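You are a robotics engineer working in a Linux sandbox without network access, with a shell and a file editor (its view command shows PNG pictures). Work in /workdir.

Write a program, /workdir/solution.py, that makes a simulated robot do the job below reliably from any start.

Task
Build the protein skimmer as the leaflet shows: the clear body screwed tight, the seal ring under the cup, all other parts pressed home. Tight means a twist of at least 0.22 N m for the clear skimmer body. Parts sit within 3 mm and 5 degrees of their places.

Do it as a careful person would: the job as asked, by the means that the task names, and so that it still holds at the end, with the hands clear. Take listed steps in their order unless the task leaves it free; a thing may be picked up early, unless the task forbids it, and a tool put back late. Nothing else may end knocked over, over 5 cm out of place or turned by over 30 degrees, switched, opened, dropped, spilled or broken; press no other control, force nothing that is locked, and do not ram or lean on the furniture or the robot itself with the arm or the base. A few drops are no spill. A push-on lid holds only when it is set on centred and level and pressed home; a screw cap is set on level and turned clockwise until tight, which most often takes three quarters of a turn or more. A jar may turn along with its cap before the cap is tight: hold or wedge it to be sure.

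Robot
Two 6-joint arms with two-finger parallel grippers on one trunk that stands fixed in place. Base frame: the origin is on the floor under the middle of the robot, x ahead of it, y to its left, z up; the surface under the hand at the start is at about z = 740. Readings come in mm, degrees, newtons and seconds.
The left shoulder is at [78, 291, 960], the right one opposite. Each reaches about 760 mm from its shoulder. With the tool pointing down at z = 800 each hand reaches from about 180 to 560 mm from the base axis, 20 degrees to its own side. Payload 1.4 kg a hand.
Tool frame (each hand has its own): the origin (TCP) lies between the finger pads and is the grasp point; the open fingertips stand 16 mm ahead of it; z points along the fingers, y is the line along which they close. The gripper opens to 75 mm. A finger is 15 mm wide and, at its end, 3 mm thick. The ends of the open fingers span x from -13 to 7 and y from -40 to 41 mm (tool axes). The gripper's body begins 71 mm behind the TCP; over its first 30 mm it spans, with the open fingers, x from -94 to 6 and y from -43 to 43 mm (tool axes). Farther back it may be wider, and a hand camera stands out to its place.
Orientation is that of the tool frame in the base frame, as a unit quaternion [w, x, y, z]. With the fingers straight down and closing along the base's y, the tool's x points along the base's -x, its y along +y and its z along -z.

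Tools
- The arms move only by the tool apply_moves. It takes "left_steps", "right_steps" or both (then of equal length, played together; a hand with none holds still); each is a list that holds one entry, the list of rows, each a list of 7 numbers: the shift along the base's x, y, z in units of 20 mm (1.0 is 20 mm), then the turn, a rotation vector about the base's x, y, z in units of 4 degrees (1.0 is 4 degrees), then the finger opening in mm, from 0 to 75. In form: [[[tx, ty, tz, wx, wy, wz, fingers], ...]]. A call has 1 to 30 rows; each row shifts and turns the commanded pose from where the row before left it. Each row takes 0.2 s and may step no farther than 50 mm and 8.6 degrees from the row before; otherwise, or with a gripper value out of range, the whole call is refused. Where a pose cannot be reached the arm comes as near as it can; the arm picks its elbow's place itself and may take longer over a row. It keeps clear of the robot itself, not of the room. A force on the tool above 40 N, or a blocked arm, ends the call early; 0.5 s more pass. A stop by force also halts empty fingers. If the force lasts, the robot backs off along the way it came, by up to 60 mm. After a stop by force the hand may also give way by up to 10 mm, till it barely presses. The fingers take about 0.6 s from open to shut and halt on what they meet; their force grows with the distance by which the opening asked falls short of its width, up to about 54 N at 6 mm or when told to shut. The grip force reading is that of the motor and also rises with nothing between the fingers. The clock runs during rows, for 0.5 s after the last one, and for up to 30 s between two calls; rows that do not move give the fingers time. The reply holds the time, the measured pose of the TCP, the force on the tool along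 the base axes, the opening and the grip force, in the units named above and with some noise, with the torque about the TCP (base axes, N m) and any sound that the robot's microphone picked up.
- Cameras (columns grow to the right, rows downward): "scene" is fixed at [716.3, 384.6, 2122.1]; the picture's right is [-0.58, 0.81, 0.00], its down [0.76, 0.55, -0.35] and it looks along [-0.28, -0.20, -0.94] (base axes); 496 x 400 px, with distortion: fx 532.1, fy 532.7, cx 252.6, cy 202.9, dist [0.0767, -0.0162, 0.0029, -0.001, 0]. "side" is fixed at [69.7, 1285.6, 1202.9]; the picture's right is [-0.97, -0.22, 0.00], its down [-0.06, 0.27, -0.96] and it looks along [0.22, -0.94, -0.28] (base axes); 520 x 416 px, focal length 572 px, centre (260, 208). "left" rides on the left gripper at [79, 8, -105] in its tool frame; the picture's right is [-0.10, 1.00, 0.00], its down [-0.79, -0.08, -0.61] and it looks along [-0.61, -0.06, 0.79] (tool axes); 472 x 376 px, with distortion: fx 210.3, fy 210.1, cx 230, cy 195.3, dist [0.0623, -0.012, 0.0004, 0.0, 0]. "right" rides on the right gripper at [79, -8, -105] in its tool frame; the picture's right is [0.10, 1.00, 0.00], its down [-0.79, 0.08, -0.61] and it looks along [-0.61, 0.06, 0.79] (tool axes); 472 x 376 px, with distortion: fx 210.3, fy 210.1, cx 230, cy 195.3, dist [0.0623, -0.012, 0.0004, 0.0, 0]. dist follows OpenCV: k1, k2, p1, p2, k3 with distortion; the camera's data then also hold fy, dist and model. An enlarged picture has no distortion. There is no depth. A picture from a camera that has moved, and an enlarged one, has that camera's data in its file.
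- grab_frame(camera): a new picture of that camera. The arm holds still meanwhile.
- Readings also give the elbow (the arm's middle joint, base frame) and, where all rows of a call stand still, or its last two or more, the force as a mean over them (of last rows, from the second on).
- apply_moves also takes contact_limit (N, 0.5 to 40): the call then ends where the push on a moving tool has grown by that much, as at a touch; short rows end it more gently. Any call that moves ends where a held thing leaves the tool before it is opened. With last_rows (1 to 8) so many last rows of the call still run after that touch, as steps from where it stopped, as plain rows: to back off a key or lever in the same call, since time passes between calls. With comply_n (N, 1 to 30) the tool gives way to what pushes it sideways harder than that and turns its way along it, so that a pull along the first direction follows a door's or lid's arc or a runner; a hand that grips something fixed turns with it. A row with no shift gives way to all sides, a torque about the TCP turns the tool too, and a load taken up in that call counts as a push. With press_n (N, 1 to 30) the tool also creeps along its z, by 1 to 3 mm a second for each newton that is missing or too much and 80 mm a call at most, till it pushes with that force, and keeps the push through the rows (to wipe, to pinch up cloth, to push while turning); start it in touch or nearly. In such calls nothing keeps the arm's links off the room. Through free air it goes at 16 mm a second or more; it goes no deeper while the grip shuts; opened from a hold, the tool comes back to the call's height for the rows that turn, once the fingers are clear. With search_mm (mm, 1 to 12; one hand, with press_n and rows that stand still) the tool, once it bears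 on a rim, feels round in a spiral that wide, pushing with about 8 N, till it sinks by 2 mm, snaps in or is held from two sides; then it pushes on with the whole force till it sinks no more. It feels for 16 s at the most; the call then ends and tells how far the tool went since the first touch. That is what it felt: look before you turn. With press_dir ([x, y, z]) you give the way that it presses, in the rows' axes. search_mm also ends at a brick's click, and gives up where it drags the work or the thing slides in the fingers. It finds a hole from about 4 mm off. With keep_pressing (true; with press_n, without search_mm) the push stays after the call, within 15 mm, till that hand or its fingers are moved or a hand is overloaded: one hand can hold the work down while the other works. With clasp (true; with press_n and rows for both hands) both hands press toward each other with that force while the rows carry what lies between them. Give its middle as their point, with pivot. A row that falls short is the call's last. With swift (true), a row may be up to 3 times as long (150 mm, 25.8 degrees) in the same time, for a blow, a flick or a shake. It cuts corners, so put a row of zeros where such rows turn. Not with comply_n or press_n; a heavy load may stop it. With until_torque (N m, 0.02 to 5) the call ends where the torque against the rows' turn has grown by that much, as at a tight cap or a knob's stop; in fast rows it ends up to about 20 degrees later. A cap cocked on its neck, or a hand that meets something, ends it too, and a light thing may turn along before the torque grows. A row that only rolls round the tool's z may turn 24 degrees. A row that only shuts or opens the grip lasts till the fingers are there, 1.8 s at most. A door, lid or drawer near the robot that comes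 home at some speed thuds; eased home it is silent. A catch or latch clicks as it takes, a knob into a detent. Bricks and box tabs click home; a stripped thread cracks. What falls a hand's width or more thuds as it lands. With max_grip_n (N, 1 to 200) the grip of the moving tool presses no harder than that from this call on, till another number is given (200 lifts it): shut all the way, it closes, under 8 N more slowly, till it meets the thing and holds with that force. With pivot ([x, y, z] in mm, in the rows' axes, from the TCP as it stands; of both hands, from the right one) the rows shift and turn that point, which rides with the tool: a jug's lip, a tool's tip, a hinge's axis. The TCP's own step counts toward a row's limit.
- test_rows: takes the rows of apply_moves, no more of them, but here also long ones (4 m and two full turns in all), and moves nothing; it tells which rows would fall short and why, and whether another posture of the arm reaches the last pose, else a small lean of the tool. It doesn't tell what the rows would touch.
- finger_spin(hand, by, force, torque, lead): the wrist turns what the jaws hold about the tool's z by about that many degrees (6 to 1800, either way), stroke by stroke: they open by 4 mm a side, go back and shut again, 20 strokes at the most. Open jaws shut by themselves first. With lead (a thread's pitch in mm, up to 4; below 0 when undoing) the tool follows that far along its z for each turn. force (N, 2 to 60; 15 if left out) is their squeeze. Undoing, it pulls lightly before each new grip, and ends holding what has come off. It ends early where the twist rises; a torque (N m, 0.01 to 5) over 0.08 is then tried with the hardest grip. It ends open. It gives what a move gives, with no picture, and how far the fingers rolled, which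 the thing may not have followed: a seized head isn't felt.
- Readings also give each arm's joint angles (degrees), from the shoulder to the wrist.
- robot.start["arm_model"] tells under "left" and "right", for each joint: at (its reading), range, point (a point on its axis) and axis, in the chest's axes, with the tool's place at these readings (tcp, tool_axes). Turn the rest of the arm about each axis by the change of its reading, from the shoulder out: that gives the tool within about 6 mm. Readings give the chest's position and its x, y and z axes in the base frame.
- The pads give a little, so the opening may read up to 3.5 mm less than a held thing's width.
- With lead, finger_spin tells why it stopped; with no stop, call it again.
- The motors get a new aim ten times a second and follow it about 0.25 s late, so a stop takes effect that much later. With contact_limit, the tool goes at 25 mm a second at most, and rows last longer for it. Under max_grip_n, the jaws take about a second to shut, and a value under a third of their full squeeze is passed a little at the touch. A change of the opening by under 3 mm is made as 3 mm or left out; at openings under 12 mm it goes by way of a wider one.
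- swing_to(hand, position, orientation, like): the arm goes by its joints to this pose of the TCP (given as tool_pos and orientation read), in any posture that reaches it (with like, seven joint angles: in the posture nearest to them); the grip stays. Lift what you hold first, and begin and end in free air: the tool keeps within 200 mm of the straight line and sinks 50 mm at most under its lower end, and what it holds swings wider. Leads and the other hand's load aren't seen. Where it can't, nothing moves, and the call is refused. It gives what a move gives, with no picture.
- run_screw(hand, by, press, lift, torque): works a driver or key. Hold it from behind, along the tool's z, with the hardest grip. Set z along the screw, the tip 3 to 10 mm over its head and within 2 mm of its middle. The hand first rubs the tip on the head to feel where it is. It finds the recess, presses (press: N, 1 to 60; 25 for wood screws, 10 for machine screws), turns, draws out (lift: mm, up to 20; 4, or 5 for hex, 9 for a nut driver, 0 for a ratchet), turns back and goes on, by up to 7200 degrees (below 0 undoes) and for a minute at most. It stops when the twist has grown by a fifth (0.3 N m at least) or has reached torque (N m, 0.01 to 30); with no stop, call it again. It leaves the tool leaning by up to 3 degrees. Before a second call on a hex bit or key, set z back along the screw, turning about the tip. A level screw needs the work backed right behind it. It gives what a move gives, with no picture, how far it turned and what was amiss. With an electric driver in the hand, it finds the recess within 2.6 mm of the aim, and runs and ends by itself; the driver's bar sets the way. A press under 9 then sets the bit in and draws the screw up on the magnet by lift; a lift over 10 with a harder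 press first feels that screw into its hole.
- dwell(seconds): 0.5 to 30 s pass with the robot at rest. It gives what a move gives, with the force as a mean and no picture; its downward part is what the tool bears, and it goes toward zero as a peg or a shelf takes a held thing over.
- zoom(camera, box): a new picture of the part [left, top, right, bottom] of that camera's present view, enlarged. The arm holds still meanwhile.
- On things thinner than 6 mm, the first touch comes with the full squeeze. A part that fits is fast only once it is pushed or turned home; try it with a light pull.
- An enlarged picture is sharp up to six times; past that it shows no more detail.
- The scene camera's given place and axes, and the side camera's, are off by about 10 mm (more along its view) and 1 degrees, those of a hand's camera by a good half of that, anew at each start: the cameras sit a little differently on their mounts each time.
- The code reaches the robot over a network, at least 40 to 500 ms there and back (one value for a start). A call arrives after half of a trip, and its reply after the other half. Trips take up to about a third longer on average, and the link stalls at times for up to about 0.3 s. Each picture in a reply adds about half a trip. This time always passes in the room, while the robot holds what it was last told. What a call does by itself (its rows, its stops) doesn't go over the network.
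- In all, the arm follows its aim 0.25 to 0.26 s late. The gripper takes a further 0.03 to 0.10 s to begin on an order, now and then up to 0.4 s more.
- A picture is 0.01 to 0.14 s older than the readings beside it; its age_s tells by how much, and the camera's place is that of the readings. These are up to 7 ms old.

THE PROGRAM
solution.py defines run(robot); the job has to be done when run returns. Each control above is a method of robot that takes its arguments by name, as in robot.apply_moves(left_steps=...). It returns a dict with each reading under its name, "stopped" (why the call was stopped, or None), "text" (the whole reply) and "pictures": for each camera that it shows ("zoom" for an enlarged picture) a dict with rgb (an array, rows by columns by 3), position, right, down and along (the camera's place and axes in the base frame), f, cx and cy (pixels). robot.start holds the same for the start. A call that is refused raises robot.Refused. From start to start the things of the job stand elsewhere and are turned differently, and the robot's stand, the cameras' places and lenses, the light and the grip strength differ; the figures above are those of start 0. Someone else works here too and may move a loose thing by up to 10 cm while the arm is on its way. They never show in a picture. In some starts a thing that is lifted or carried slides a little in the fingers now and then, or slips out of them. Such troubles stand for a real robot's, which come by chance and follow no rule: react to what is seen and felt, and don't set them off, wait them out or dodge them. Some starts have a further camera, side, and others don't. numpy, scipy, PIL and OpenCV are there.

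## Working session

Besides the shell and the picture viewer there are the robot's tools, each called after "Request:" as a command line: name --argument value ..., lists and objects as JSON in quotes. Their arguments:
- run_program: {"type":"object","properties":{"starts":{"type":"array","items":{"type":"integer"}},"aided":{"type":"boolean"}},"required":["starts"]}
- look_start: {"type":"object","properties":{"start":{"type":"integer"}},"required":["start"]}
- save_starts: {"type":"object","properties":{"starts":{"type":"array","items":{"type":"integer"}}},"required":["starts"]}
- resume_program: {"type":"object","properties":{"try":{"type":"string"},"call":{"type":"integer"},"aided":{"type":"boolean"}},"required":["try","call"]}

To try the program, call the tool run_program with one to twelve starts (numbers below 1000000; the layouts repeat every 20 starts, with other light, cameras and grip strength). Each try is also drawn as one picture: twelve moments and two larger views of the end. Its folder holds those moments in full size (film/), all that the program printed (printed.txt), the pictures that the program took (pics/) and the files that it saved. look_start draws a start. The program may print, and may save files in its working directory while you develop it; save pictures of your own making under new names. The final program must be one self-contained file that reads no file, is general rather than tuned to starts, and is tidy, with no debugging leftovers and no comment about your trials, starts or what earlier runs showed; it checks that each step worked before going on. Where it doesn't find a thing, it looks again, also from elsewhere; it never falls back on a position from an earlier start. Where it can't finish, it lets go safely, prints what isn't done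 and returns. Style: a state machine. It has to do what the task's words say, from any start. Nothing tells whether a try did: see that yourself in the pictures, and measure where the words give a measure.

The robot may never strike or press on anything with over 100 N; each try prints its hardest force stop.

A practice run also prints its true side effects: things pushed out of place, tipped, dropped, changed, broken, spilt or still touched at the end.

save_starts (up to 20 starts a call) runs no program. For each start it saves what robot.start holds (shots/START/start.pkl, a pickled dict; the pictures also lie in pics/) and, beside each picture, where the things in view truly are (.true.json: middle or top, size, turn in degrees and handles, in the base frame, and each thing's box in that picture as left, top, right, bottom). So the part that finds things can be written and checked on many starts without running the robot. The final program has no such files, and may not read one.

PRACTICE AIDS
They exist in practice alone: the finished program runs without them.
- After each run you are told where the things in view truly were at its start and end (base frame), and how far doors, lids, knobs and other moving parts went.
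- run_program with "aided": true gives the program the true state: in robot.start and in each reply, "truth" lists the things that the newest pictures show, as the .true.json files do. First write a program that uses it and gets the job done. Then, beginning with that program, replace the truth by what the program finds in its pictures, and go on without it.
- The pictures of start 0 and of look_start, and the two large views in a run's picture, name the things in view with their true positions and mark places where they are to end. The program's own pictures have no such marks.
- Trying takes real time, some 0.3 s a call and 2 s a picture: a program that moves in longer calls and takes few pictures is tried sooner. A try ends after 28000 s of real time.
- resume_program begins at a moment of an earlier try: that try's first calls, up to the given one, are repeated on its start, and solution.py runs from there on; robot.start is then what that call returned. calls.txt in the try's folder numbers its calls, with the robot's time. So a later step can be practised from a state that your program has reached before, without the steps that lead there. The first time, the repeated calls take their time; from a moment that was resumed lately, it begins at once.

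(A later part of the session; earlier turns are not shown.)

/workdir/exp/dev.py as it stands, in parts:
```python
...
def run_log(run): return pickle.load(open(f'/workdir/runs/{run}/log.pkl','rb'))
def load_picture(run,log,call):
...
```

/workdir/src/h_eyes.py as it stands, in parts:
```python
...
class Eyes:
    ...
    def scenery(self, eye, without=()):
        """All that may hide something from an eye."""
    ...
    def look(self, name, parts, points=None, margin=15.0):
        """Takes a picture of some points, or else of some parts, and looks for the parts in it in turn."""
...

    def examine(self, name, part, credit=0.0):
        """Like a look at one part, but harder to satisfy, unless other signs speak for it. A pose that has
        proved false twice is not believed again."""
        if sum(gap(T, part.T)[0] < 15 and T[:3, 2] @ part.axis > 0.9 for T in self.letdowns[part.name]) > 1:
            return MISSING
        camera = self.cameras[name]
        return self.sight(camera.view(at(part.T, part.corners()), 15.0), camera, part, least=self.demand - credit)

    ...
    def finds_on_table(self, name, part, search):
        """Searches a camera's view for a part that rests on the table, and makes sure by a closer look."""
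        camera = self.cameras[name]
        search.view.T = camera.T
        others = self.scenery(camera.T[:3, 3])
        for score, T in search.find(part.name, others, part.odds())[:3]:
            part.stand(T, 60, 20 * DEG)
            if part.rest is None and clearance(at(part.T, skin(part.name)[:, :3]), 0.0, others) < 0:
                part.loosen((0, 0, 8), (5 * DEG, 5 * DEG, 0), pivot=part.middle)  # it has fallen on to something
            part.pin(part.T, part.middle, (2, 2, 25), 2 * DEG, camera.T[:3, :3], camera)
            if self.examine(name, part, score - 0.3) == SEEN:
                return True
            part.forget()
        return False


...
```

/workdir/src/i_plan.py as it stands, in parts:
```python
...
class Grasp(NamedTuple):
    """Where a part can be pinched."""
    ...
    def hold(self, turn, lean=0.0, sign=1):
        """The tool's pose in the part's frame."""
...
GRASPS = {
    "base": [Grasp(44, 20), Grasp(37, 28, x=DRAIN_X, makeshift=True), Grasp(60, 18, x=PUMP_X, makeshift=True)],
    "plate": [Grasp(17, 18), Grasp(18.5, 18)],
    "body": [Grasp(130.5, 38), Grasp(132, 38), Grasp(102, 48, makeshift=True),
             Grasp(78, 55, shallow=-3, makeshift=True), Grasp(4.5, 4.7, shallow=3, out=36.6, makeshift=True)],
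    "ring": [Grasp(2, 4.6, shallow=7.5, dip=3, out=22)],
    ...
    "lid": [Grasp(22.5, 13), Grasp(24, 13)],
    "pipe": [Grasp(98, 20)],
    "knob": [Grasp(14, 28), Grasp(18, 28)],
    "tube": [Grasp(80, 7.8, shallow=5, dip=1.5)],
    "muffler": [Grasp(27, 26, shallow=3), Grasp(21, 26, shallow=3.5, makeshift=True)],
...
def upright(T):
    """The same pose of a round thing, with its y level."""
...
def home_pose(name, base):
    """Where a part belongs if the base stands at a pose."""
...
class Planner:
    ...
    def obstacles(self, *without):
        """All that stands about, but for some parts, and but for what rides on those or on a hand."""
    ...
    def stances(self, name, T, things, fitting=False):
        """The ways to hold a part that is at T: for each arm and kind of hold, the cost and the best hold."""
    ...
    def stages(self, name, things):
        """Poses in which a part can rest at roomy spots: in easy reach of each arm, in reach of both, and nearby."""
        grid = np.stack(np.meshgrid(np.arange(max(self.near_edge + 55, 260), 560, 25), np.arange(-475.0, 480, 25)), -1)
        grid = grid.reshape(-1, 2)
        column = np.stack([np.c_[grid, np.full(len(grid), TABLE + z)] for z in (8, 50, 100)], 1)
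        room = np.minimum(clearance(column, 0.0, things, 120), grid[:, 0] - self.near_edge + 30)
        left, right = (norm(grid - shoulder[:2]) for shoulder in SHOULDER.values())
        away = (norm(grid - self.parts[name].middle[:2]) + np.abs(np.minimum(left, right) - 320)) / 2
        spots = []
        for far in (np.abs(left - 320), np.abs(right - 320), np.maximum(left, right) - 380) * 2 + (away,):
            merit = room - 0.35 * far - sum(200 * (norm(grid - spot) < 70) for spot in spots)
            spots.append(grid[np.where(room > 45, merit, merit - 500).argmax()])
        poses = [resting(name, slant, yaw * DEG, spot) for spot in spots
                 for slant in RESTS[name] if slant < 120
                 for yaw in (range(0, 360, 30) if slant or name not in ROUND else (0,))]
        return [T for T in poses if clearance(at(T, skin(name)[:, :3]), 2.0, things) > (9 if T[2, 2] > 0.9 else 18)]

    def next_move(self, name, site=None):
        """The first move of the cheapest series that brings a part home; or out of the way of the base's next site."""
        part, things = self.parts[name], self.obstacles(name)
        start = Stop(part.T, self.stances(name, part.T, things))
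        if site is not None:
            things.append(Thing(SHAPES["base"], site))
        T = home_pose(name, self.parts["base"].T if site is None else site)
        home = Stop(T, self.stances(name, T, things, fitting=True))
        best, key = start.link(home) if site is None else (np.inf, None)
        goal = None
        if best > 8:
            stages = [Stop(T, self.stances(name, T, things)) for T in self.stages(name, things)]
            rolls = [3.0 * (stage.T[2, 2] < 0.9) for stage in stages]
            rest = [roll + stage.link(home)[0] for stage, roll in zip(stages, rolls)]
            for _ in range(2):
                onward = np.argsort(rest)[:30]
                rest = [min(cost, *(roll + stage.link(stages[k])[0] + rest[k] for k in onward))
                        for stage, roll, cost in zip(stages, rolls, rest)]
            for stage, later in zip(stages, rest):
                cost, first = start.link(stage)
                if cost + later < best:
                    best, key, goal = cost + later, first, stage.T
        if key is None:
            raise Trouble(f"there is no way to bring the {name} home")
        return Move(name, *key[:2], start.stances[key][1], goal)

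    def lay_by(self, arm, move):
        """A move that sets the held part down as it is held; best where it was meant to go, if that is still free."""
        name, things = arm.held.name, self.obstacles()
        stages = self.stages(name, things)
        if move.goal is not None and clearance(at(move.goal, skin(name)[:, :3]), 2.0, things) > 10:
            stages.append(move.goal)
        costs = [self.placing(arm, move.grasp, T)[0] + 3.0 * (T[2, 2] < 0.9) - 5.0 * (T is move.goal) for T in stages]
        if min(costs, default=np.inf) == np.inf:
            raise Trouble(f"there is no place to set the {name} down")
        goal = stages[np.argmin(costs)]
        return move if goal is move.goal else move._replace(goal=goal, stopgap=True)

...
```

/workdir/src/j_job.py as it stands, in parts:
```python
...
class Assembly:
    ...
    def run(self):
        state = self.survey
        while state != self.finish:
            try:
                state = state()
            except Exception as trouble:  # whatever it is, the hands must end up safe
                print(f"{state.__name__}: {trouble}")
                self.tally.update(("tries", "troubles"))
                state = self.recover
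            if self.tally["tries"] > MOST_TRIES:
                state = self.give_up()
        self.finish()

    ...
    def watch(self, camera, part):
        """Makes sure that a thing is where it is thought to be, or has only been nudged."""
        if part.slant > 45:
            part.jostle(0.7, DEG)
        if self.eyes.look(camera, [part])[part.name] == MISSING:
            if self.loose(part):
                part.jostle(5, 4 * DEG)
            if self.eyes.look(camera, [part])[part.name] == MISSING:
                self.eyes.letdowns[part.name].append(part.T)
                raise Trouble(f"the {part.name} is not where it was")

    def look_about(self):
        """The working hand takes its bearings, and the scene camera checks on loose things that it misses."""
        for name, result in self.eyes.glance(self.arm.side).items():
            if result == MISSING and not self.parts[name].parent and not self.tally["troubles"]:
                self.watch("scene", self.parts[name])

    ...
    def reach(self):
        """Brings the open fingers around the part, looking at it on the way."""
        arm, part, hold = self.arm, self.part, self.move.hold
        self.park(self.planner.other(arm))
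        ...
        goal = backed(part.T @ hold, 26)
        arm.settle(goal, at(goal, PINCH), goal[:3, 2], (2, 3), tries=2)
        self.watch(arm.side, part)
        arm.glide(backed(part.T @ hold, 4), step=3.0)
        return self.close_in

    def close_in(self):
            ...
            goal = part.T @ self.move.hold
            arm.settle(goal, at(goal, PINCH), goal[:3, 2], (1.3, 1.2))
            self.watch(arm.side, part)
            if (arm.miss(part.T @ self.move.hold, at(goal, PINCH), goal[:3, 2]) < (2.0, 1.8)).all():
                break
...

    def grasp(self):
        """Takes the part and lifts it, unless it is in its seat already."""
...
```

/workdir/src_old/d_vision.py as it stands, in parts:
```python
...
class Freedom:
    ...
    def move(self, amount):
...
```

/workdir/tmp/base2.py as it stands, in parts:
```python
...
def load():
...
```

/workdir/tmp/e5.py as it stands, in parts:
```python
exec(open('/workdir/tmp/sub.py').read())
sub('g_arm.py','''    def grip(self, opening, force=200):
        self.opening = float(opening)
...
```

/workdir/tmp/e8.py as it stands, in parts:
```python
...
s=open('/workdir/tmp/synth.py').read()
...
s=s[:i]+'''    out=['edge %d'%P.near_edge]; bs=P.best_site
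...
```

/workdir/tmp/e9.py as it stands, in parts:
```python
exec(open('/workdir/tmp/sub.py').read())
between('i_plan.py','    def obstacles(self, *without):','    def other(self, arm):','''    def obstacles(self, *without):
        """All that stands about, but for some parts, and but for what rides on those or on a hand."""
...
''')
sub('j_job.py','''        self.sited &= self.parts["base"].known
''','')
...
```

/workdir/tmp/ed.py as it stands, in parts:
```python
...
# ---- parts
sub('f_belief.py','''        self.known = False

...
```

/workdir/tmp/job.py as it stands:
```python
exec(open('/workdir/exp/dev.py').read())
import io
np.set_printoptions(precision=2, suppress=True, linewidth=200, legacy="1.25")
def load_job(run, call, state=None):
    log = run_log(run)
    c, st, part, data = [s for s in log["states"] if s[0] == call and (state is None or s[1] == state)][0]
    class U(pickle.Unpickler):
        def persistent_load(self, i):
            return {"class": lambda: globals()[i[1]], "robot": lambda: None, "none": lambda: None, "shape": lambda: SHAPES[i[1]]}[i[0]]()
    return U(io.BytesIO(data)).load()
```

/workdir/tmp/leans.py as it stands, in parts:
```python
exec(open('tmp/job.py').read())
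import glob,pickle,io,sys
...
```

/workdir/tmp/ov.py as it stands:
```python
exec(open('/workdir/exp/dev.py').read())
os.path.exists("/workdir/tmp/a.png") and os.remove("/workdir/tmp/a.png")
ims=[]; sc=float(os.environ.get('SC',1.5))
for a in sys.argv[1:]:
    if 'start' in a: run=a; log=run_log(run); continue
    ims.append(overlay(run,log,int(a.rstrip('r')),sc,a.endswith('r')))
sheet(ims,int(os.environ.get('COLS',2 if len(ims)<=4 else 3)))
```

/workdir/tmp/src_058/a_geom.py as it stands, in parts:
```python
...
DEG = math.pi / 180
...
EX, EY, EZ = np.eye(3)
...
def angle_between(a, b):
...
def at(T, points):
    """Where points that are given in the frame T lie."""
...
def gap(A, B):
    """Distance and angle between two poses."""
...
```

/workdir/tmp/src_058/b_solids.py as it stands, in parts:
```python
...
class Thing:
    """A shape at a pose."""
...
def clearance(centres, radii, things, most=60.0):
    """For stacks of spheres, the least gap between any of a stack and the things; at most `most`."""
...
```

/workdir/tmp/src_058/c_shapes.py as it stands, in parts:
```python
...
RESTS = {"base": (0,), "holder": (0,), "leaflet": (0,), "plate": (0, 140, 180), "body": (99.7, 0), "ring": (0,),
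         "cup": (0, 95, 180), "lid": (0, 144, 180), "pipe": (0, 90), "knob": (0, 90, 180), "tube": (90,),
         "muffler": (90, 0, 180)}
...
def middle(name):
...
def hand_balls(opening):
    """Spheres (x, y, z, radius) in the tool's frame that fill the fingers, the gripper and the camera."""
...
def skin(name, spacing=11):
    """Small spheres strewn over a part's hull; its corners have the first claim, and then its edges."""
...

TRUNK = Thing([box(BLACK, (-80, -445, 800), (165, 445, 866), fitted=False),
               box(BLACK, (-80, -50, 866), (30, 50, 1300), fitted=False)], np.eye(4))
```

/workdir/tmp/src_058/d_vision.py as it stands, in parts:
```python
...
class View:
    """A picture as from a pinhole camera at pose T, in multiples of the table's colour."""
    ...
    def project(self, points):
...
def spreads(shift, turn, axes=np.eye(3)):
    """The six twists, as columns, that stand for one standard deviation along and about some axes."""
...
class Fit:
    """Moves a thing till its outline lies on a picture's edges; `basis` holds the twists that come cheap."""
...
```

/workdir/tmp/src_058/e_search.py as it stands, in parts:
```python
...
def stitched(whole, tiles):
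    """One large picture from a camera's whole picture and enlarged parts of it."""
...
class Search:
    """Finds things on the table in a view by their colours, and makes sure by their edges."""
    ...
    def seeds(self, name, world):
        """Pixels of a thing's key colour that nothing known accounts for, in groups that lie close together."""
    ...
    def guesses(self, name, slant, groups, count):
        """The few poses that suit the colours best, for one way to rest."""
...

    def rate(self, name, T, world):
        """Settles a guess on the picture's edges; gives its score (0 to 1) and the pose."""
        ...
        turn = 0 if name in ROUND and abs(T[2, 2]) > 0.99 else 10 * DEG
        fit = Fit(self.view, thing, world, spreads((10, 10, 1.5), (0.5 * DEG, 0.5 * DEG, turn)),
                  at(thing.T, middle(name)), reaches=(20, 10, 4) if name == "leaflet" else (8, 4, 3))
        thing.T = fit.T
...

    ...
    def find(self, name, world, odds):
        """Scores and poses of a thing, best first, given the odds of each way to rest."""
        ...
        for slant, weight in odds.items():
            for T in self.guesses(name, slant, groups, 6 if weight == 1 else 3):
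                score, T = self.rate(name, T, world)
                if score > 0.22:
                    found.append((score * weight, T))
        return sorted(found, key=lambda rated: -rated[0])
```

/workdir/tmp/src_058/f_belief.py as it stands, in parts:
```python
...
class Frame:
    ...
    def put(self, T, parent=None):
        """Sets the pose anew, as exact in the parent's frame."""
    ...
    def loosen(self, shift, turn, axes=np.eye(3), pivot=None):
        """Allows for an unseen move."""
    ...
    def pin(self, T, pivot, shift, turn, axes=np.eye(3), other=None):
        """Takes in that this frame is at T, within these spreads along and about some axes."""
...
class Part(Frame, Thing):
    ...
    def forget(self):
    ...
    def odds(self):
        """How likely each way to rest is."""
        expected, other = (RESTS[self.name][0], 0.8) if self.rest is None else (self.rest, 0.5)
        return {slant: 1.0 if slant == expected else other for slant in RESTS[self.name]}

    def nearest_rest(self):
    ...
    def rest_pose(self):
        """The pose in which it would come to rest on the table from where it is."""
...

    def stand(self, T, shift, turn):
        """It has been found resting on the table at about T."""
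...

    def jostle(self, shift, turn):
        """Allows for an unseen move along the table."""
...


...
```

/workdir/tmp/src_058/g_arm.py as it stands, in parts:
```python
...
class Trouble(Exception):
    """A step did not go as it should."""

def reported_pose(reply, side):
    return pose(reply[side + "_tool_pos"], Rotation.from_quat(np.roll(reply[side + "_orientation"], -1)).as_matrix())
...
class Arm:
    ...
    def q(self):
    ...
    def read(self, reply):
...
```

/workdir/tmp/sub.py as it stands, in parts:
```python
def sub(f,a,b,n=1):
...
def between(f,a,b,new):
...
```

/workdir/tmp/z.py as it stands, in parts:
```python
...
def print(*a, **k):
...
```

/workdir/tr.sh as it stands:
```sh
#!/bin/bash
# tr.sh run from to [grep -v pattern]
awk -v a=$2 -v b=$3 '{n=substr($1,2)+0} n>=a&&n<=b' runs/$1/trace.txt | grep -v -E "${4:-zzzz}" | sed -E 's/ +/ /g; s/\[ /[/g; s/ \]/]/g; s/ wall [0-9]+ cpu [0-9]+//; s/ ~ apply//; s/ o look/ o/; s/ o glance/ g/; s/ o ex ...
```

View /workdir/tmp/a.png

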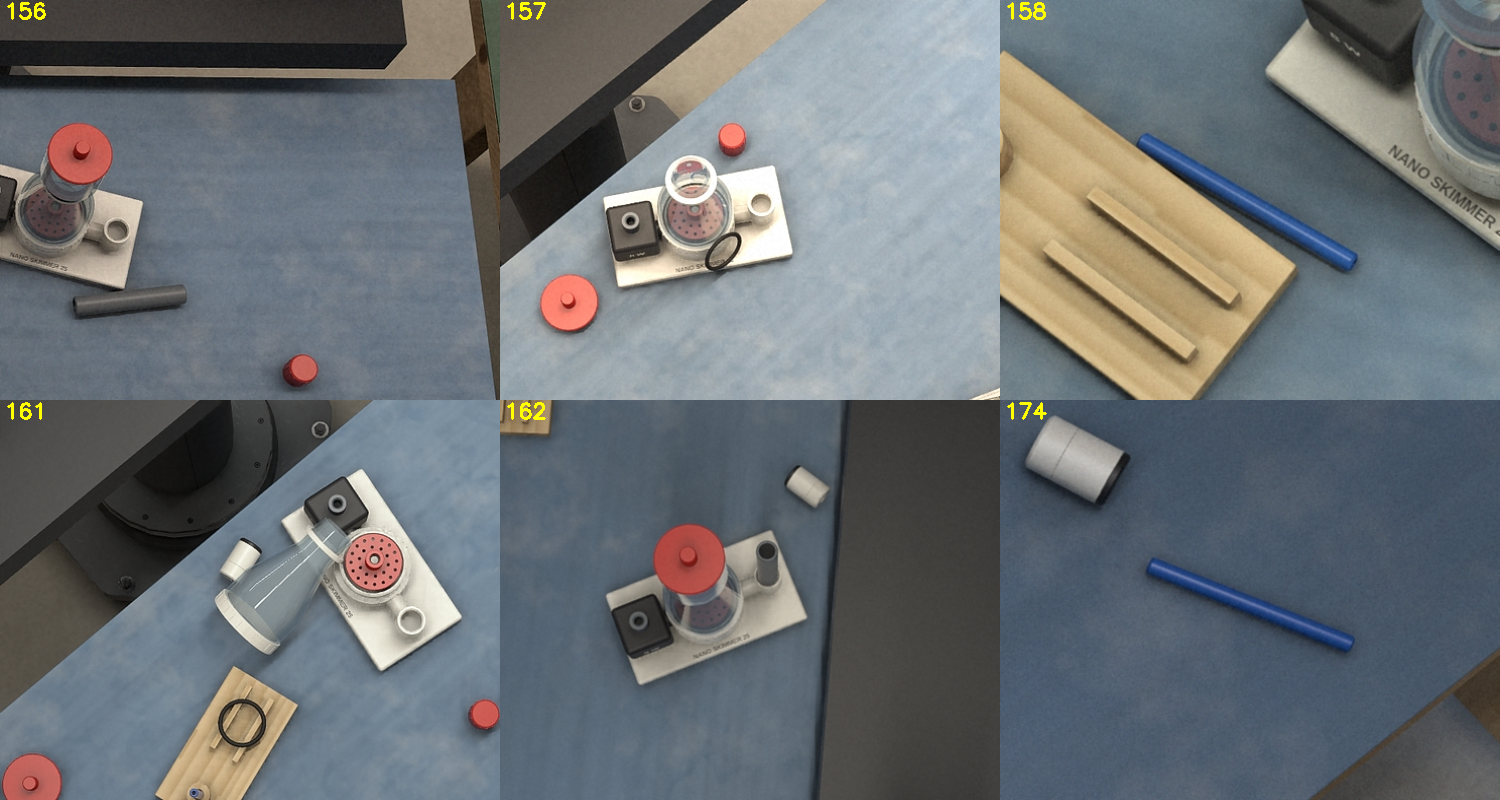

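```bash
cd /workdir && export OMP_NUM_THREADS=1; grep "tube" runs/061_start174/trace.txt | awk -F'[][]' '$2>443 && $2<522' | grep -v "glance\|truth" | cut -c1-90; ./tr.sh 061_start157 370 410 | grep -v "^\[[0-9]*\] [lr] [0-9]\|misfit" | cut -c1-130 | tail -32; SC=1 COLS=3 python3 tmp/ov.py 061_start174 $(grep "look right tube" runs/061_start174/trace.txt | awk -F'[][]' '$2>443 && $2<499 {print $2}' | tail -6)
```

```text
[444] == get_clear tube right wall 916 cpu 74 [228.05  59.56   0.3 ]
[445] == survey tube right wall 917 cpu 74 [228.05  59.56   0.3 ]
[460]    o examine scene tube!missing 0.01/0/95/1.1
[461]    o examine scene tube 0.96/0/109/1.2
[461] == explore tube right wall 933 cpu 76 [214.92 -46.57  90.  ]
[461] == choose tube right wall 933 cpu 76 [214.92 -46.57  90.  ]
[461] == reach tube right wall 940 cpu 78 [214.92 -46.57  90.  ]
[464]    o look right tube 0.98/0/125/0.8
[466]    o look right tube 0.98/1/126/1.3
[468]    o look right tube 0.98/0/134/0.7
[469] == close_in tube right wall 951 cpu 79 [214.11 -46.65  89.98]
[472]    o look right tube 0.87/0/143/0.6
[473] == grasp tube right wall 956 cpu 79 [214.1  -46.68  89.96]
[476]    o look right fingers 0.89/1/99/0.4; tube 1.00/0/70/0.6
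[476] == set_down tube right wall 961 cpu 79 [213.23  -8.99  90.69]
[478]    o look right fingers 0.77/0/99/0.3; tube 0.99/0/70/0.5
[484]    o look scene tube 0.94/0/94/5.9
[485]    o look right tube 0.99/1/128/1.2
[485] == choose tube right wall 975 cpu 79 [184.02 -46.63  90.06]
[485] == reach tube right wall 979 cpu 82 [184.02 -46.63  90.06]
[488]    o look right tube 0.91/1/161/0.6
[490]    o look right tube 0.62/1/196/1.3
[492]    o look right tube 0.40/0/202/0.5
[493] == close_in tube right wall 992 cpu 82 [183.65 -46.52  90.15]
[497]    o look right tube!missing 0.29/0/136/0.4
[498]    o look right tube!missing 0.31/1/122/2.4
[498] close_in: the tube is not where it was
[498] == recover tube right wall 1000 cpu 83 [183.65 -46.52  90.15]
[498] == get_clear tube right wall 1000 cpu 83 [183.65 -46.52  90.15]
[500] == survey tube right wall 1002 cpu 83 [183.65 -46.52  90.15]
[505]    o examine scene tube 0.95/0/108/0.8
[506] == explore tube right wall 1008 cpu 83 [184.23 -46.56  90.16]
[506] == choose tube right wall 1008 cpu 83 [184.23 -46.56  90.16]
[506] == reach tube right wall 1012 cpu 86 [184.23 -46.56  90.16]
[509]    o look right tube 0.89/0/163/0.5
[511]    o look right tube 0.56/0/198/0.6
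[514]    o look right tube 0.41/0/200/0.3
[515] == close_in tube right wall 1023 cpu 86 [183.96 -46.38  90.23]
[519]    o look right tube!missing 0.31/0/142/0.4
[520]    o look right tube!missing 0.32/1/134/2.8
[520] close_in: the tube is not where it was
[520] == recover tube right wall 1030 cpu 87 [183.96 -46.38  90.23]
[520] == get_clear tube right wall 1030 cpu 87 [183.96 -46.38  90.23]
[370] x left ring!missing 0.28/8/308/5.8
[373] g right base 0.78/0/114/0.6; body 0.77/0/50/0.3; holder 0.91/0/41/0.4; lid 1/0/39/0.6; cup 0.96/0/52/0.7; pipe 0.63/0/30/0.8
[375] x right ring!missing 0.04/0/162/1.2
[376] x right ring!missing 0.20/1/323/1.7
[378] g right base 0.84/1/149/2.6; body 0.84/0/34/0.3; holder 0.78/0/22/0.9; lid 1/0/41/0.5; 
[380] x right ring!missing 0.02/1/138/1.6
[381] x right ring 0.67/7/61/5.5
[382] truth [350, 0, 775] 106 -135 [746, 803] base [305, 2, 773] 60 0
[382] == choose ring right [4.55 2.74 1.08]
[382] truth [350, 0, 775] 106 -135 [746, 803] base [305, 2, 773] 60 0
[382] == free_ring ring right [4.55 2.74 1.08]
[382] == reach body left [0.04 -0.02 0.02]
[384] o left body 0.81/1/126/1.6
[387] o left body 0.75/7/144/2.3
[388] == close_in body left [0.04 -0.02 0.04]
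[391] o left body 0.82/0/120/0.5
[391] truth [305, 2, 842] 0 -129 [774, 909] base [305, 2, 773] 60 0
[391] == tamp body left [0.04 -0.02 0.04]
[401] truth [350, 0, 775] 106 -135 [746, 803] base [305, 2, 773] 60 0
[401] == release ring left [4.54 2.74 1.08]
[403] truth [350, 0, 775] 106 -135 [746, 803] base [305, 2, 773] 60 0
[403] == find_ring ring left [4.54 2.74 1.08]
[404] o left body 0.88/0/126/0.3
[406] g right base 0.82/1/13/2.8; body 0.92/0/49/0.3; ring 0.37/0/52/0.3; pipe 0.78/1/35/3.0; knob 0.89/0/31/0.9
[409] x left ring!missing 0.28/6/439/3.8
[410] x right ring!missing 0.58/3/206/2.3
[410] find_ring: the ring is not on the neck
[410] truth [350, 0, 775] 106 -135 [746, 803] base [305, 2, 773] 60 0
[410] == recover ring left [0 12.68 14]
[410] truth [350, 0, 775] 106 -135 [746, 803] base [305, 2, 773] 60 0
[410] == get_clear ring left [0 12.68 14]
```

View /workdir/tmp/a.png

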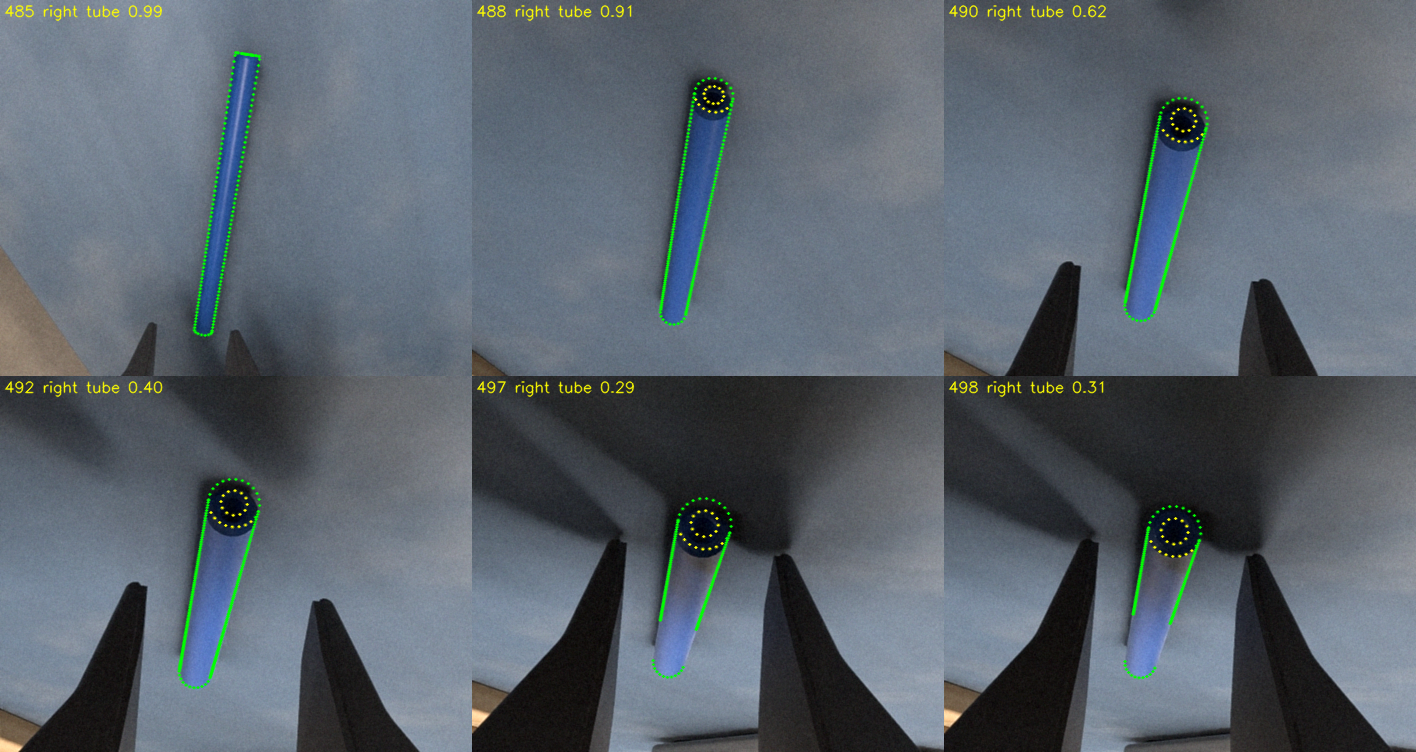

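```bash
cd /workdir && sed -n 46,97p src/c_shapes.py; grep -n "\.stand(\|\.rate(" src/*.py; grep truth runs/061_start161/trace.txt | tail -1
```

```text
# The slants of the axis, in degrees from upright, at which a thing can rest on the table; the usual one first.
RESTS = {"base": (0,), "holder": (0,), "leaflet": (0,), "plate": (0, 140, 180), "body": (99.7, 0), "ring": (0,),
         "cup": (0, 95, 180), "lid": (0, 144, 180), "pipe": (0, 90), "knob": (0, 90, 180), "tube": (90,),
         "muffler": (90, 0, 180)}
WEIGHTS = {"base": 6.5, "body": 1.7}  # N; the other parts hardly weigh an arm down
ROUND = [name for name, shape in SHAPES.items() if all(isinstance(solid, Lathe) for solid in shape)]


def profile(name):
    return np.vstack([solid.a for solid in SHAPES[name]])


def middle(name):
    return EZ * (profile(name)[:, 1].max() / 2 if name in ROUND else 20.0)


def resting(name, slant, yaw=0.0, spot=(0.0, 0.0)):
    """The pose of a thing that rests on the table with its middle over a spot."""
    T = spin(2, yaw) @ spin(1, slant * DEG)
    lowest = (profile(name) @ vec(-abs(T[2, 0]), T[2, 2])).min() if slant else 0.0
    return shifted(T, vec(*spot, TABLE - lowest) - at(T, middle(name)) * LEVEL)


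FINGER_END = [(-5, 0, 18.5), (7, 0, 18.5)]  # its corners in the tool's frame, as they touch things


def finger_shape(opening):
    shape = [box(FINGER, (-94, -48, -101), (6, 48, -66), fitted=False)]
    for sign in (1, -1):
        tip, knee, root, rail = ([(x, sign * (opening / 2 + y), z) for x in xs for y in ys] for z, xs, ys in (
            (16, (-5.2, 6.7), (-0.4, 2.3)), (-9, (-26.5, 6.3), (0.05, 7)),
            (-50, (-66.5, 6.5), (3.5, 23.8)), (-68, (-100, 6.5), (3.5, 24.5))))
        shape += [Block(FINGER, tip + knee, rounded=True), Block(FINGER, knee + root, rounded=True),
                  Block(FINGER, root + rail, fitted=False)]
    return shape


@functools.cache
def hand_balls(opening):
    """Spheres (x, y, z, radius) in the tool's frame that fill the fingers, the gripper and the camera."""
    balls = [(x, y, -83, 17) for x in (-88, -62, -36, -10) for y in (-30, 0, 30)]
    balls += [(-44, 0, z, 32) for z in (-115, -145, -175, -190)]
    balls += [(x, 0, -127, 13) for x in (0, 22, 44, 66)] + [(88, 0, -122, 27)]
    for z, flare, thick in ((17.1, -6, 2.8), (13, -8, 3.2), (8, -12, 4), (0, -19, 5.3), (-9, -26.5, 7), (-19, -36, 11),
                            (-32, -49, 16.5), (-47, -64, 23), (-62, -92, 25)):
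        r = thick / 2
        across = np.linspace(flare + r, 6.6 - r, 2 + int((6.6 - flare - thick) / max(7.0, thick)))
        balls += [(x, sign * (opening / 2 + r), z, r) for x in across for sign in (1, -1)]
    return np.array(balls + [(-102, sign * (opening / 2 + 14), -63, 6.5) for sign in (1, -1)])


src/e_search.py:183:                score, T = self.rate(name, T, world)
src/h_eyes.py:166:            part.stand(T, 60, 20 * DEG)
[935]    truth [342.0, -82.0, 794.0] 75 168.00 [723.0, 865.0] base [383.0, -9.0, 773.0] -7.00 0
```

```bash
cd /workdir && python3 - <<'E'
exec(open('tmp/sub.py').read())
sub('c_shapes.py','''WEIGHTS = {''','''PROPPED = {"body": (50, 75, 120)}  # further slants, at which a thing that has fallen may lean on another
WEIGHTS = {''')
sub('c_shapes.py','''TRUNK = Thing(''','''def room_around(name, T, things):
    """The least gap between some things and a part at T."""
    return clearance(at(T, skin(name)[:, :3]), 2.0, things)


TRUNK = Thing(''')
sub('i_plan.py','clearance(at(T, skin(name)[:, :3]), 2.0, things)','room_around(name, T, things)')
sub('i_plan.py','clearance(at(move.goal, skin(name)[:, :3]), 2.0, things)','room_around(name, move.goal, things)')
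sub('e_search.py','''    def rate(self, name, T, world):''','''    def rate(self, name, T, world, propped):''')
sub('e_search.py','''        fit = Fit(self.view, thing, world, spreads((10, 10, 1.5), (0.5 * DEG, 0.5 * DEG, turn)),
''','''        tilt = (8 if propped else 0.5) * DEG
        fit = Fit(self.view, thing, world, spreads((10, 10, 1.5), (tilt, tilt, turn)),
''')
sub('e_search.py','''            for T in self.guesses(name, slant, groups, 6 if weight == 1 else 3):
                score, T = self.rate(name, T, world)
                if score > 0.22:
''','''            propped = slant not in RESTS[name]
            for T in self.guesses(name, slant, groups, 6 if weight == 1 else 3):
                score, T = self.rate(name, T, world, propped)
                if score > 0.22 and not (propped and room_around(name, T, world) > 2):
''')
sub('f_belief.py','''        return {slant: 1.0 if slant == expected else other for slant in RESTS[self.name]}
''','''        slants = RESTS[self.name] + (PROPPED.get(self.name, ()) if self.rest is None else ())
        return {slant: 1.0 if slant == expected else other for slant in slants}
''')
between('f_belief.py','    def stand(','    def jostle(','''    def stand(self, T, shift, turn, propped=False):
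        """It has been found at about T: resting on the table, or else propped up by something."""
        self.put(T)
        if propped:
            self.loosen((0, 0, 8), (5 * DEG, 5 * DEG, 0), pivot=self.middle)
        else:
            self.put(self.rest_pose())
        self.found = True
        self.jostle(shift, turn)

''')
between('h_eyes.py','''            part.stand(T, 60, 20 * DEG)''','''            part.pin(part.T, part.middle, (2, 2, 25)''','''            part.stand(T, 60, 20 * DEG, propped=part.rest is None and room_around(part.name, T, others) <= 2)
''')
sub('h_eyes.py','''        if sum(gap(T, part.T)[0] < 15 and T[:3, 2] @ part.axis > 0.9 for T in self.letdowns[part.name]) > 1:
''','''        if self.times_missed(part) > 1:
''')
sub('h_eyes.py','''    def examine(self''','''    def times_missed(self, part):
        """How often a part was expected in vain where it is now thought to be."""
        return sum(gap(T, part.T)[0] < 15 and T[:3, 2] @ part.axis > 0.9 for T in self.letdowns[part.name])

    def examine(self''')
sub('j_job.py','''    def look_about(self):''','''    def watch_closely(self):
        """From close by, glare and shadow can hide a part. If it has been found here anew, the fingers decide."""
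        if self.eyes.times_missed(self.part):
            self.eyes.look(self.arm.side, [self.part])
        else:
            self.watch(self.arm.side, self.part)

    def look_about(self):''')
sub('j_job.py','''tries=2)
        self.watch(arm.side, part)
''','''tries=2)
        self.watch_closely()
''')
sub('j_job.py','''(1.3, 1.2))
            self.watch(arm.side, part)
''','''(1.3, 1.2))
            self.watch_closely()
''')
sub('i_plan.py','''[Grasp(98, 20)],''','''[Grasp(98, 20), Grasp(57, 20, makeshift=True), Grasp(17, 20, makeshift=True)],''')
sub('i_plan.py','''[Grasp(80, 7.8, shallow=5, dip=1.5)],''','''[Grasp(height, 7.8, shallow=5, dip=1.5, makeshift=height != 80) for height in (80, 50, 9, 91)],''')
E
export OMP_NUM_THREADS=1; python3 - <<'E'
exec(open('tmp/job.py').read())
for run,n in (('061_start156','pipe'),('061_start158','tube')):
    c=[s[0] for s in run_log(run)['states'] if s[1]=='choose'][-1]
    j=load_job(run,c,'choose'); t=time.time()
    for k in range(5):
        try: m=j.planner.next_move(n)
        except Trouble as e: print(e); break
        print(run,m.side,m.grasp.height,round(angle_between(-m.hold[:3,2],EZ)/DEG),None if m.goal is None else (m.goal[:3,3],m.goal[2,2]),'%.0f s'%(time.time()-t))
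        if m.goal is None: break
        j.parts[n].put(m.goal)
E
python3 - <<'E'
import pickle
for r in (156,158,174,161):
    print(r,[(s[0],s[1]) for s in pickle.load(open('/workdir/runs/061_start%d/log.pkl'%r,'rb'))['states'] if s[1]=='recover'][:4])
E
```

```text
there is no way to bring the pipe home
there is no way to bring the tube home
156 [(59, 'recover'), (171, 'recover'), (460, 'recover'), (479, 'recover')]
158 [(144, 'recover'), (568, 'recover'), (583, 'recover'), (589, 'recover')]
174 [(443, 'recover'), (498, 'recover'), (520, 'recover'), (577, 'recover')]
161 [(110, 'recover'), (197, 'recover'), (279, 'recover'), (362, 'recover')]
```

```bash
cd /workdir && export OMP_NUM_THREADS=1; python3 - <<'E'
exec(open('tmp/job.py').read())
for run,n in (('061_start156','pipe'),('061_start158','tube')):
    c=[s[0] for s in run_log(run)['states'] if s[1]=='choose'][-1]
    j=load_job(run,c,'choose'); P=j.planner; p=j.parts[n]
    print(p.origin,p.axis,[k for k,q in j.parts.items() if q.known])
    f=lambda w: sorted({(k[0][0],k[1].height,int(k[2])) for k in w})
    print('starts',f(P.stances(n,p.T,P.obstacles(n))))
    print('free',f(P.stances(n,p.T,[TRUNK]))[:60])
    print('home',f(P.stances(n,home_pose(n,j.parts['base'].T),P.obstacles(n),True)))
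    for g in GRASPS[n]:
        tools=upright(p.T)@g.hold(np.array([180.]*5)*DEG,np.array([50,70,90,110,130.])*DEG)
        for op in (g.opening,g.width+8):
            h=hand_balls(round(op)); print(g.height,op,tools[2,2,2].round(),clearance(at(tools,h[:,:3]),h[:,3],P.obstacles(n)))
E
```

```text
[ 151.88 -211.05  750.  ] [0.01 1.   0.  ] ['base', 'holder', 'leaflet', 'plate', 'body', 'ring', 'cup', 'lid', 'pipe', 'knob', 'tube', 'muffler']
starts []
free []
home [('l', 98, -50), ('l', 98, -40), ('l', 98, -30), ('l', 98, -20), ('l', 98, -10), ('l', 98, 0), ('l', 98, 30), ('l', 98, 40), ('l', 98, 50), ('r', 98, -40), ('r', 98, -30)]
98 37 1.0 [34.24 40.12 42.   40.62 29.66]
98 28 1.0 [34.24 40.12 42.   40.62 29.66]
57 37 1.0 [34.24 40.82 42.   40.62 40.2 ]
57 28 1.0 [34.24 40.82 42.   40.62 40.2 ]
17 37 1.0 [33.81 40.83 42.   40.62 40.2 ]
17 28 1.0 [33.81 40.83 42.   40.62 40.2 ]
[ 532.87 -138.76  743.92] [-0.27 -0.96 -0.  ] ['base', 'holder', 'leaflet', 'plate', 'body', 'ring', 'cup', 'lid', 'pipe', 'knob', 'tube', 'muffler']
starts []
free [('r', 9, -90), ('r', 9, -80), ('r', 9, -70), ('r', 9, -60), ('r', 9, -50), ('r', 9, 60), ('r', 9, 70), ('r', 50, -100), ('r', 50, -90), ('r', 50, -80), ('r', 50, -70), ('r', 50, -60), ('r', 50, -50), ('r', 50, 60), ('r', 50, 70), ('r', 50, 80), ('r', 50, 90), ('r', 80, -100), ('r', 80, -90), ('r', 80, -80), ('r', 80, -70), ('r', 80, -60), ('r', 80, -50), ('r', 80, 60), ('r', 80, 70), ('r', 80, 80), ('r', 80, 90), ('r', 91, -110), ('r', 91, -100), ('r', 91, -90), ('r', 91, -80), ('r', 91, -70), ('r', 91, -60), ('r', 91, -50), ('r', 91, 60), ('r', 91, 70), ('r', 91, 80), ('r', 91, 90), ('r', 91, 100)]
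home [('l', 80, -50), ('l', 80, -40), ('l', 80, -30), ('l', 80, 40), ('l', 80, 50), ('r', 80, -50), ('r', 80, -40), ('r', 80, -30), ('r', 80, -20), ('r', 80, -10), ('r', 80, 0), ('r', 80, 30), ('r', 80, 40), ('r', 80, 50)]
80 24.8 1.0 [-6.47 -6.24 -6.05 -6.03 -6.55]
80 15.8 1.0 [-6.46 -5.2  -5.27 -5.09 -4.87]
50 24.8 1.0 [-8.15 -5.96 -6.08 -6.07 -6.13]
50 15.8 1.0 [-8.14 -2.71 -2.66 -2.1  -2.07]
9 24.8 1.0 [-8.09 -2.04  0.79  2.02  2.81]
9 15.8 1.0 [-8.08  0.33  1.72  1.85  2.33]
91 24.8 1.0 [-6.49 -6.22 -6.03 -6.01 -6.53]
91 15.8 1.0 [-6.48 -5.87 -6.02 -5.99 -6.04]
```

```bash
cd /workdir && python3 - <<'E'
exec(open('tmp/sub.py').read())
sub('g_arm.py','''def reported_pose(''','''class Letdown(Trouble):
    """Trouble which suggests that a part is not where it is thought to be."""

    def __init__(self, part, message):
        super().__init__(message)
        self.part = part


def reported_pose(''')
sub('j_job.py','''                self.eyes.letdowns[part.name].append(part.T)
                raise Trouble(f"the {part.name} is not''','''                raise Letdown(part, f"the {part.name} is not''')
sub('j_job.py','''            self.eyes.letdowns[part.name].append(part.T)
            raise Trouble(f"the fingers''','''            raise Letdown(part, f"the fingers''')
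sub('i_plan.py','raise Trouble(f"there is no way to bring','raise Letdown(part, f"there is no way to bring')
sub('j_job.py','''                self.tally.update(("tries", "troubles"))
''','''                self.tally.update(("tries", "troubles"))
                if isinstance(trouble, Letdown):
                    self.eyes.letdowns[trouble.part.name].append(trouble.part.T)
''')
sub('i_plan.py','(80, 50, 9, 91)','(80, 50, 6, 94)')
E
./dev.sh 'RESUME=[("061_start156",460,"recover"),("061_start158",583,"recover"),("061_start174",485,"choose"),("061_start161",110,"recover")]
FIRST=[]
def STOP_AT(job, state, part):
    if not FIRST: FIRST.append(job.todo[0])
    return FIRST[0] not in job.todo or job.tally["troubles"] > 6'
```

```text
(no output)
```

Request:
resume_program --try "061_start161" --call 110 --aided true

```text
start 161: the program ran to its end; ended at 494 s after 210 calls; force stops 0; side effects: none; picture: runs/062_start161/film.png
truly, at the start (base frame, mm): skimmer base middle [383.0, -9.0, 773.0], turned -7.0 degrees; black seal ring middle [417.0, -209.0, 761.0], turned -72.0 degrees; red bubble plate middle [576.0, 88.0, 750.0], turned -79.0 degrees; clear skimmer body middle [412.0, 182.0, 773.0], turned -146.0 degrees; collection cup middle [380.0, -505.0, 771.0], turned 154.0 degrees; red cup lid middle [327.0, -407.0, 753.0], turned 31.0 degrees; grey drain pipe middle [575.0, 273.0, 797.0], turned -126.0 degrees; red level knob middle [567.0, -20.0, 754.0], turned 66.0 degrees; blue air tube middle [443.0, -287.0, 800.0], turned -72.0 degrees; white air muffler middle [304.0, -115.0, 753.0], turned 115.0 degrees; skimmer parts holder middle [427.0, -237.0, 754.0], turned -72.0 degrees
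truly, at the end (base frame, mm): skimmer base middle [383.0, -11.0, 773.0], turned -8.0 degrees; black seal ring middle [417.0, -209.0, 761.0], turned -72.0 degrees; red bubble plate middle [383.0, -11.0, 798.0], turned -108.0 degrees; clear skimmer body middle [383.0, -11.0, 842.0], turned -159.0 degrees; collection cup middle [380.0, -505.0, 771.0], turned 154.0 degrees; red cup lid middle [327.0, -407.0, 753.0], turned 31.0 degrees; grey drain pipe middle [575.0, 273.0, 797.0], turned -126.0 degrees; red level knob middle [567.0, -20.0, 754.0], turned 66.0 degrees; blue air tube middle [443.0, -287.0, 800.0], turned -72.0 degrees; white air muffler middle [292.0, -105.0, 753.0], turned 17.0 degrees; skimmer parts holder middle [427.0, -237.0, 754.0], turned -72.0 degrees; leaflet middle [761.0, 31.0, 873.0], turned -87.0 degrees
wall 441 cpu 25 calls 320
```

Request:
resume_program --try "061_start156" --call 460 --aided true

```text
start 156: the program ran to its end; ended at 857 s after 95 calls; force stops 0; side effects: none; picture: runs/063_start156/film.png
truly, at the start (base frame, mm): skimmer base middle [288.0, 113.0, 773.0], turned -130.0 degrees; black seal ring middle [286.0, -313.0, 761.0], turned -63.0 degrees; red bubble plate middle [256.0, 325.0, 750.0], turned 78.0 degrees; clear skimmer body middle [457.0, -71.0, 773.0], turned -156.0 degrees; collection cup middle [340.0, -624.0, 771.0], turned -34.0 degrees; red cup lid middle [427.0, -221.0, 753.0], turned -53.0 degrees; grey drain pipe middle [431.0, 245.0, 797.0], turned -104.0 degrees; red level knob middle [474.0, 330.0, 754.0], turned 133.0 degrees; blue air tube middle [324.0, -386.0, 800.0], turned -63.0 degrees; white air muffler middle [258.0, -69.0, 753.0], turned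 -57.0 degrees; skimmer parts holder middle [300.0, -340.0, 754.0], turned -63.0 degrees; leaflet middle [696.0, -196.0, 873.0], turned -97.0 degrees
truly, at the end (base frame, mm): skimmer base middle [321.0, 80.0, 773.0], turned 75.0 degrees; black seal ring middle [322.0, 80.0, 893.0], turned -148.0 degrees; red bubble plate middle [321.0, 80.0, 798.0], turned -21.0 degrees; clear skimmer body middle [321.0, 80.0, 842.0], turned 28.0 degrees; collection cup middle [321.0, 80.0, 926.0], turned 67.0 degrees; red cup lid middle [321.0, 80.0, 964.0], turned -16.0 degrees; grey drain pipe middle [403.0, 161.0, 750.0], turned -173.0 degrees; red level knob middle [476.0, 329.0, 754.0], turned 133.0 degrees; blue air tube middle [325.0, -387.0, 800.0], turned -63.0 degrees; white air muffler middle [258.0, -69.0, 753.0], turned -57.0 degrees; skimmer parts holder middle [301.0, -340.0, 754.0], turned -63.0 degrees; purple rock middle [319.0, 796.0, 765.0], turned -5.0 degrees
[479] choose: there is no way to bring the pipe home
[487] choose: there is no way to bring the pipe home
[502] choose: there is no way to bring the pipe home
[510] choose: there is no way to bring the pipe home
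[539] choose: there is no way to bring the pipe home
[555] choose: there is no way to bring the pipe home
wall 756 cpu 47 calls 555
```

Request:
resume_program --try "061_start174" --call 485 --aided true

```text
start 174: the program ran to its end; ended at 925 s after 76 calls; force stops 0; side effects: none; picture: runs/064_start174/film.png
truly, at the start (base frame, mm): skimmer base middle [379.0, -73.0, 773.0], turned 118.0 degrees; black seal ring middle [490.0, -277.0, 761.0], turned -95.0 degrees; red bubble plate middle [442.0, 105.0, 750.0], turned 33.0 degrees; clear skimmer body middle [590.0, 346.0, 773.0], turned -113.0 degrees; collection cup middle [357.0, -410.0, 771.0], turned 176.0 degrees; red cup lid middle [589.0, -237.0, 753.0], turned -87.0 degrees; grey drain pipe middle [405.0, 335.0, 797.0], turned -87.0 degrees; red level knob middle [543.0, -30.0, 754.0], turned -100.0 degrees; blue air tube middle [482.0, -359.0, 800.0], turned -95.0 degrees; white air muffler middle [440.0, -473.0, 753.0], turned -160.0 degrees; skimmer parts holder middle [487.0, -307.0, 754.0], turned -95.0 degrees
truly, at the end (base frame, mm): skimmer base middle [379.0, -73.0, 773.0], turned 118.0 degrees; black seal ring middle [379.0, -73.0, 893.0], turned 40.0 degrees; red bubble plate middle [379.0, -73.0, 798.0], turned 22.0 degrees; clear skimmer body middle [379.0, -73.0, 842.0], turned -129.0 degrees; collection cup middle [379.0, -73.0, 926.0], turned -132.0 degrees; red cup lid middle [379.0, -73.0, 964.0], turned -54.0 degrees; grey drain pipe middle [347.0, -13.0, 826.0], turned -58.0 degrees; red level knob middle [347.0, -13.0, 881.0], turned 116.0 degrees; blue air tube middle [410.0, -131.0, 840.0], turned -54.0 degrees; white air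 muffler middle [440.0, -473.0, 753.0], turned -160.0 degrees; skimmer parts holder middle [484.0, -305.0, 754.0], turned -97.0 degrees; leaflet middle [786.0, 40.0, 873.0], turned -97.0 degrees
[498] close_in: the tube is not where it was
wall 767 cpu 18 calls 561
```

```bash
cd /workdir && export OMP_NUM_THREADS=1; grep "examine.*pipe\|== choose" runs/063_start156/trace.txt | cut -c1-90; cat > tmp/srch.py <<'E'
exec(open('tmp/job.py').read())
def last_overview(run,job,before=10**9):
    log=run_log(run); C={c[0]:c for c in log['calls']}
    g=[c for c in C if c<before and C[c][1]=='grab_frame' and C[c][2]['camera']=='scene'][-1]
    size=lambda b:(b[2]-b[0]); tiles=[]; k=g-1; s0=size(C[k][2]['box'])
    while C[k][1]=='zoom' and abs(size(C[k][2]['box'])-s0)<8: tiles.append(load_picture(run,log,k)[1]); k-=1
    v=View(stitched(load_picture(run,log,g)[1],tiles)); v.T=job.eyes.cameras['scene'].T; return v
E
python3 - <<'E'
exec(open('tmp/srch.py').read())
run='063_start156'; j=load_job(run,479,'choose'); v=last_overview(run,j,480); p=j.parts['pipe']; p.forget()
S=Search(v); W=j.eyes.scenery(v.origin); print(p.odds(), j.planner.near_edge)
F=S.find('pipe',W,p.odds())
for s,T in F: print('%.2f'%s,at(T,middle('pipe')),T[:3,2])
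for T in S.guesses('pipe',90,S.seeds('pipe',W),12): print(at(T,middle('pipe')),'%.2f'%S.rate('pipe',T,W,False)[0])
im=v.rgb.copy(); cv2.polylines(im,[S.top],True,(255,255,0),2)
for g in S.seeds('pipe',W):
    for q in g: im[q[1],q[0]]=(255,0,0); im[q[1]+1,q[0]]=(255,0,0)
for s,T in F: cv2.circle(im,tuple(int(x) for x in v.project(at(T,middle('pipe')))),14,(0,255,0),2)
cv2.imwrite('tmp/a.png',cv2.resize(im,(1000,800),interpolation=cv2.INTER_AREA)[:,:,::-1])
E
```

```text
[471]    o examine scene pipe 0.75/0/61/0.2
[479] == choose lid right wall 633 cpu 2 [0.09 0.41 0.2 ]
[487]    o examine scene pipe 0.71/0/61/1.6
[487] == choose lid right wall 645 cpu 8 [0.09 0.41 0.2 ]
[502]    o examine scene pipe 0.87/0/61/0.8
[502] == choose lid right wall 664 cpu 16 [0.09 0.41 0.2 ]
[510]    o examine scene pipe 0.79/0/62/2.0
[510] == choose lid right wall 678 cpu 22 [0.09 0.41 0.2 ]
[525]    o examine scene pipe!missing 0.75/5/86/3.3
[537]    o examine left pipe!missing 0.25/1/88/0.6
[538]    o examine left pipe 0.89/0/62/1.5
[539] == choose lid right wall 723 cpu 33 [0.09 0.41 0.21]
[547]    o examine scene pipe!missing 0.37/1/120/2.4
[555]    o examine scene pipe 0.80/0/63/0.6
[555] == choose lid right wall 750 cpu 42 [0.09 0.41 0.21]
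{0: 1.0, 90: 0.5} 164.0
0.31 [ 152.73 -153.66  750.01] [0.01 1.   0.  ]
0.31 [ 152.73 -153.66  750.01] [-0.01 -1.   -0.  ]
0.16 [156.92  -0.17 749.97] [-0.06  1.    0.  ]
[ 154.39 -153.19  750.  ] 0.61
[ 154.39 -153.19  750.  ] 0.61
[154.48   1.64 750.  ] 0.31
[154.48   1.64 750.  ] 0.31
[ 154.27 -236.86  750.  ] 0.43
[ 154.27 -236.86  750.  ] 0.43
[ 829.94 -385.74  750.  ] 0.00
[ 829.94 -385.74  750.  ] 0.00
[161.6  205.19 750.  ] 0.30
[161.6  205.19 750.  ] 0.30
[ 828.5  -384.95  750.  ] 0.00
[ 828.5  -384.95  750.  ] 0.00Traceback (most recent call last):
  File "<stdin>", line 9, in <module>
IndexError: index 1126 is out of bounds for axis 0 with size 1126
```

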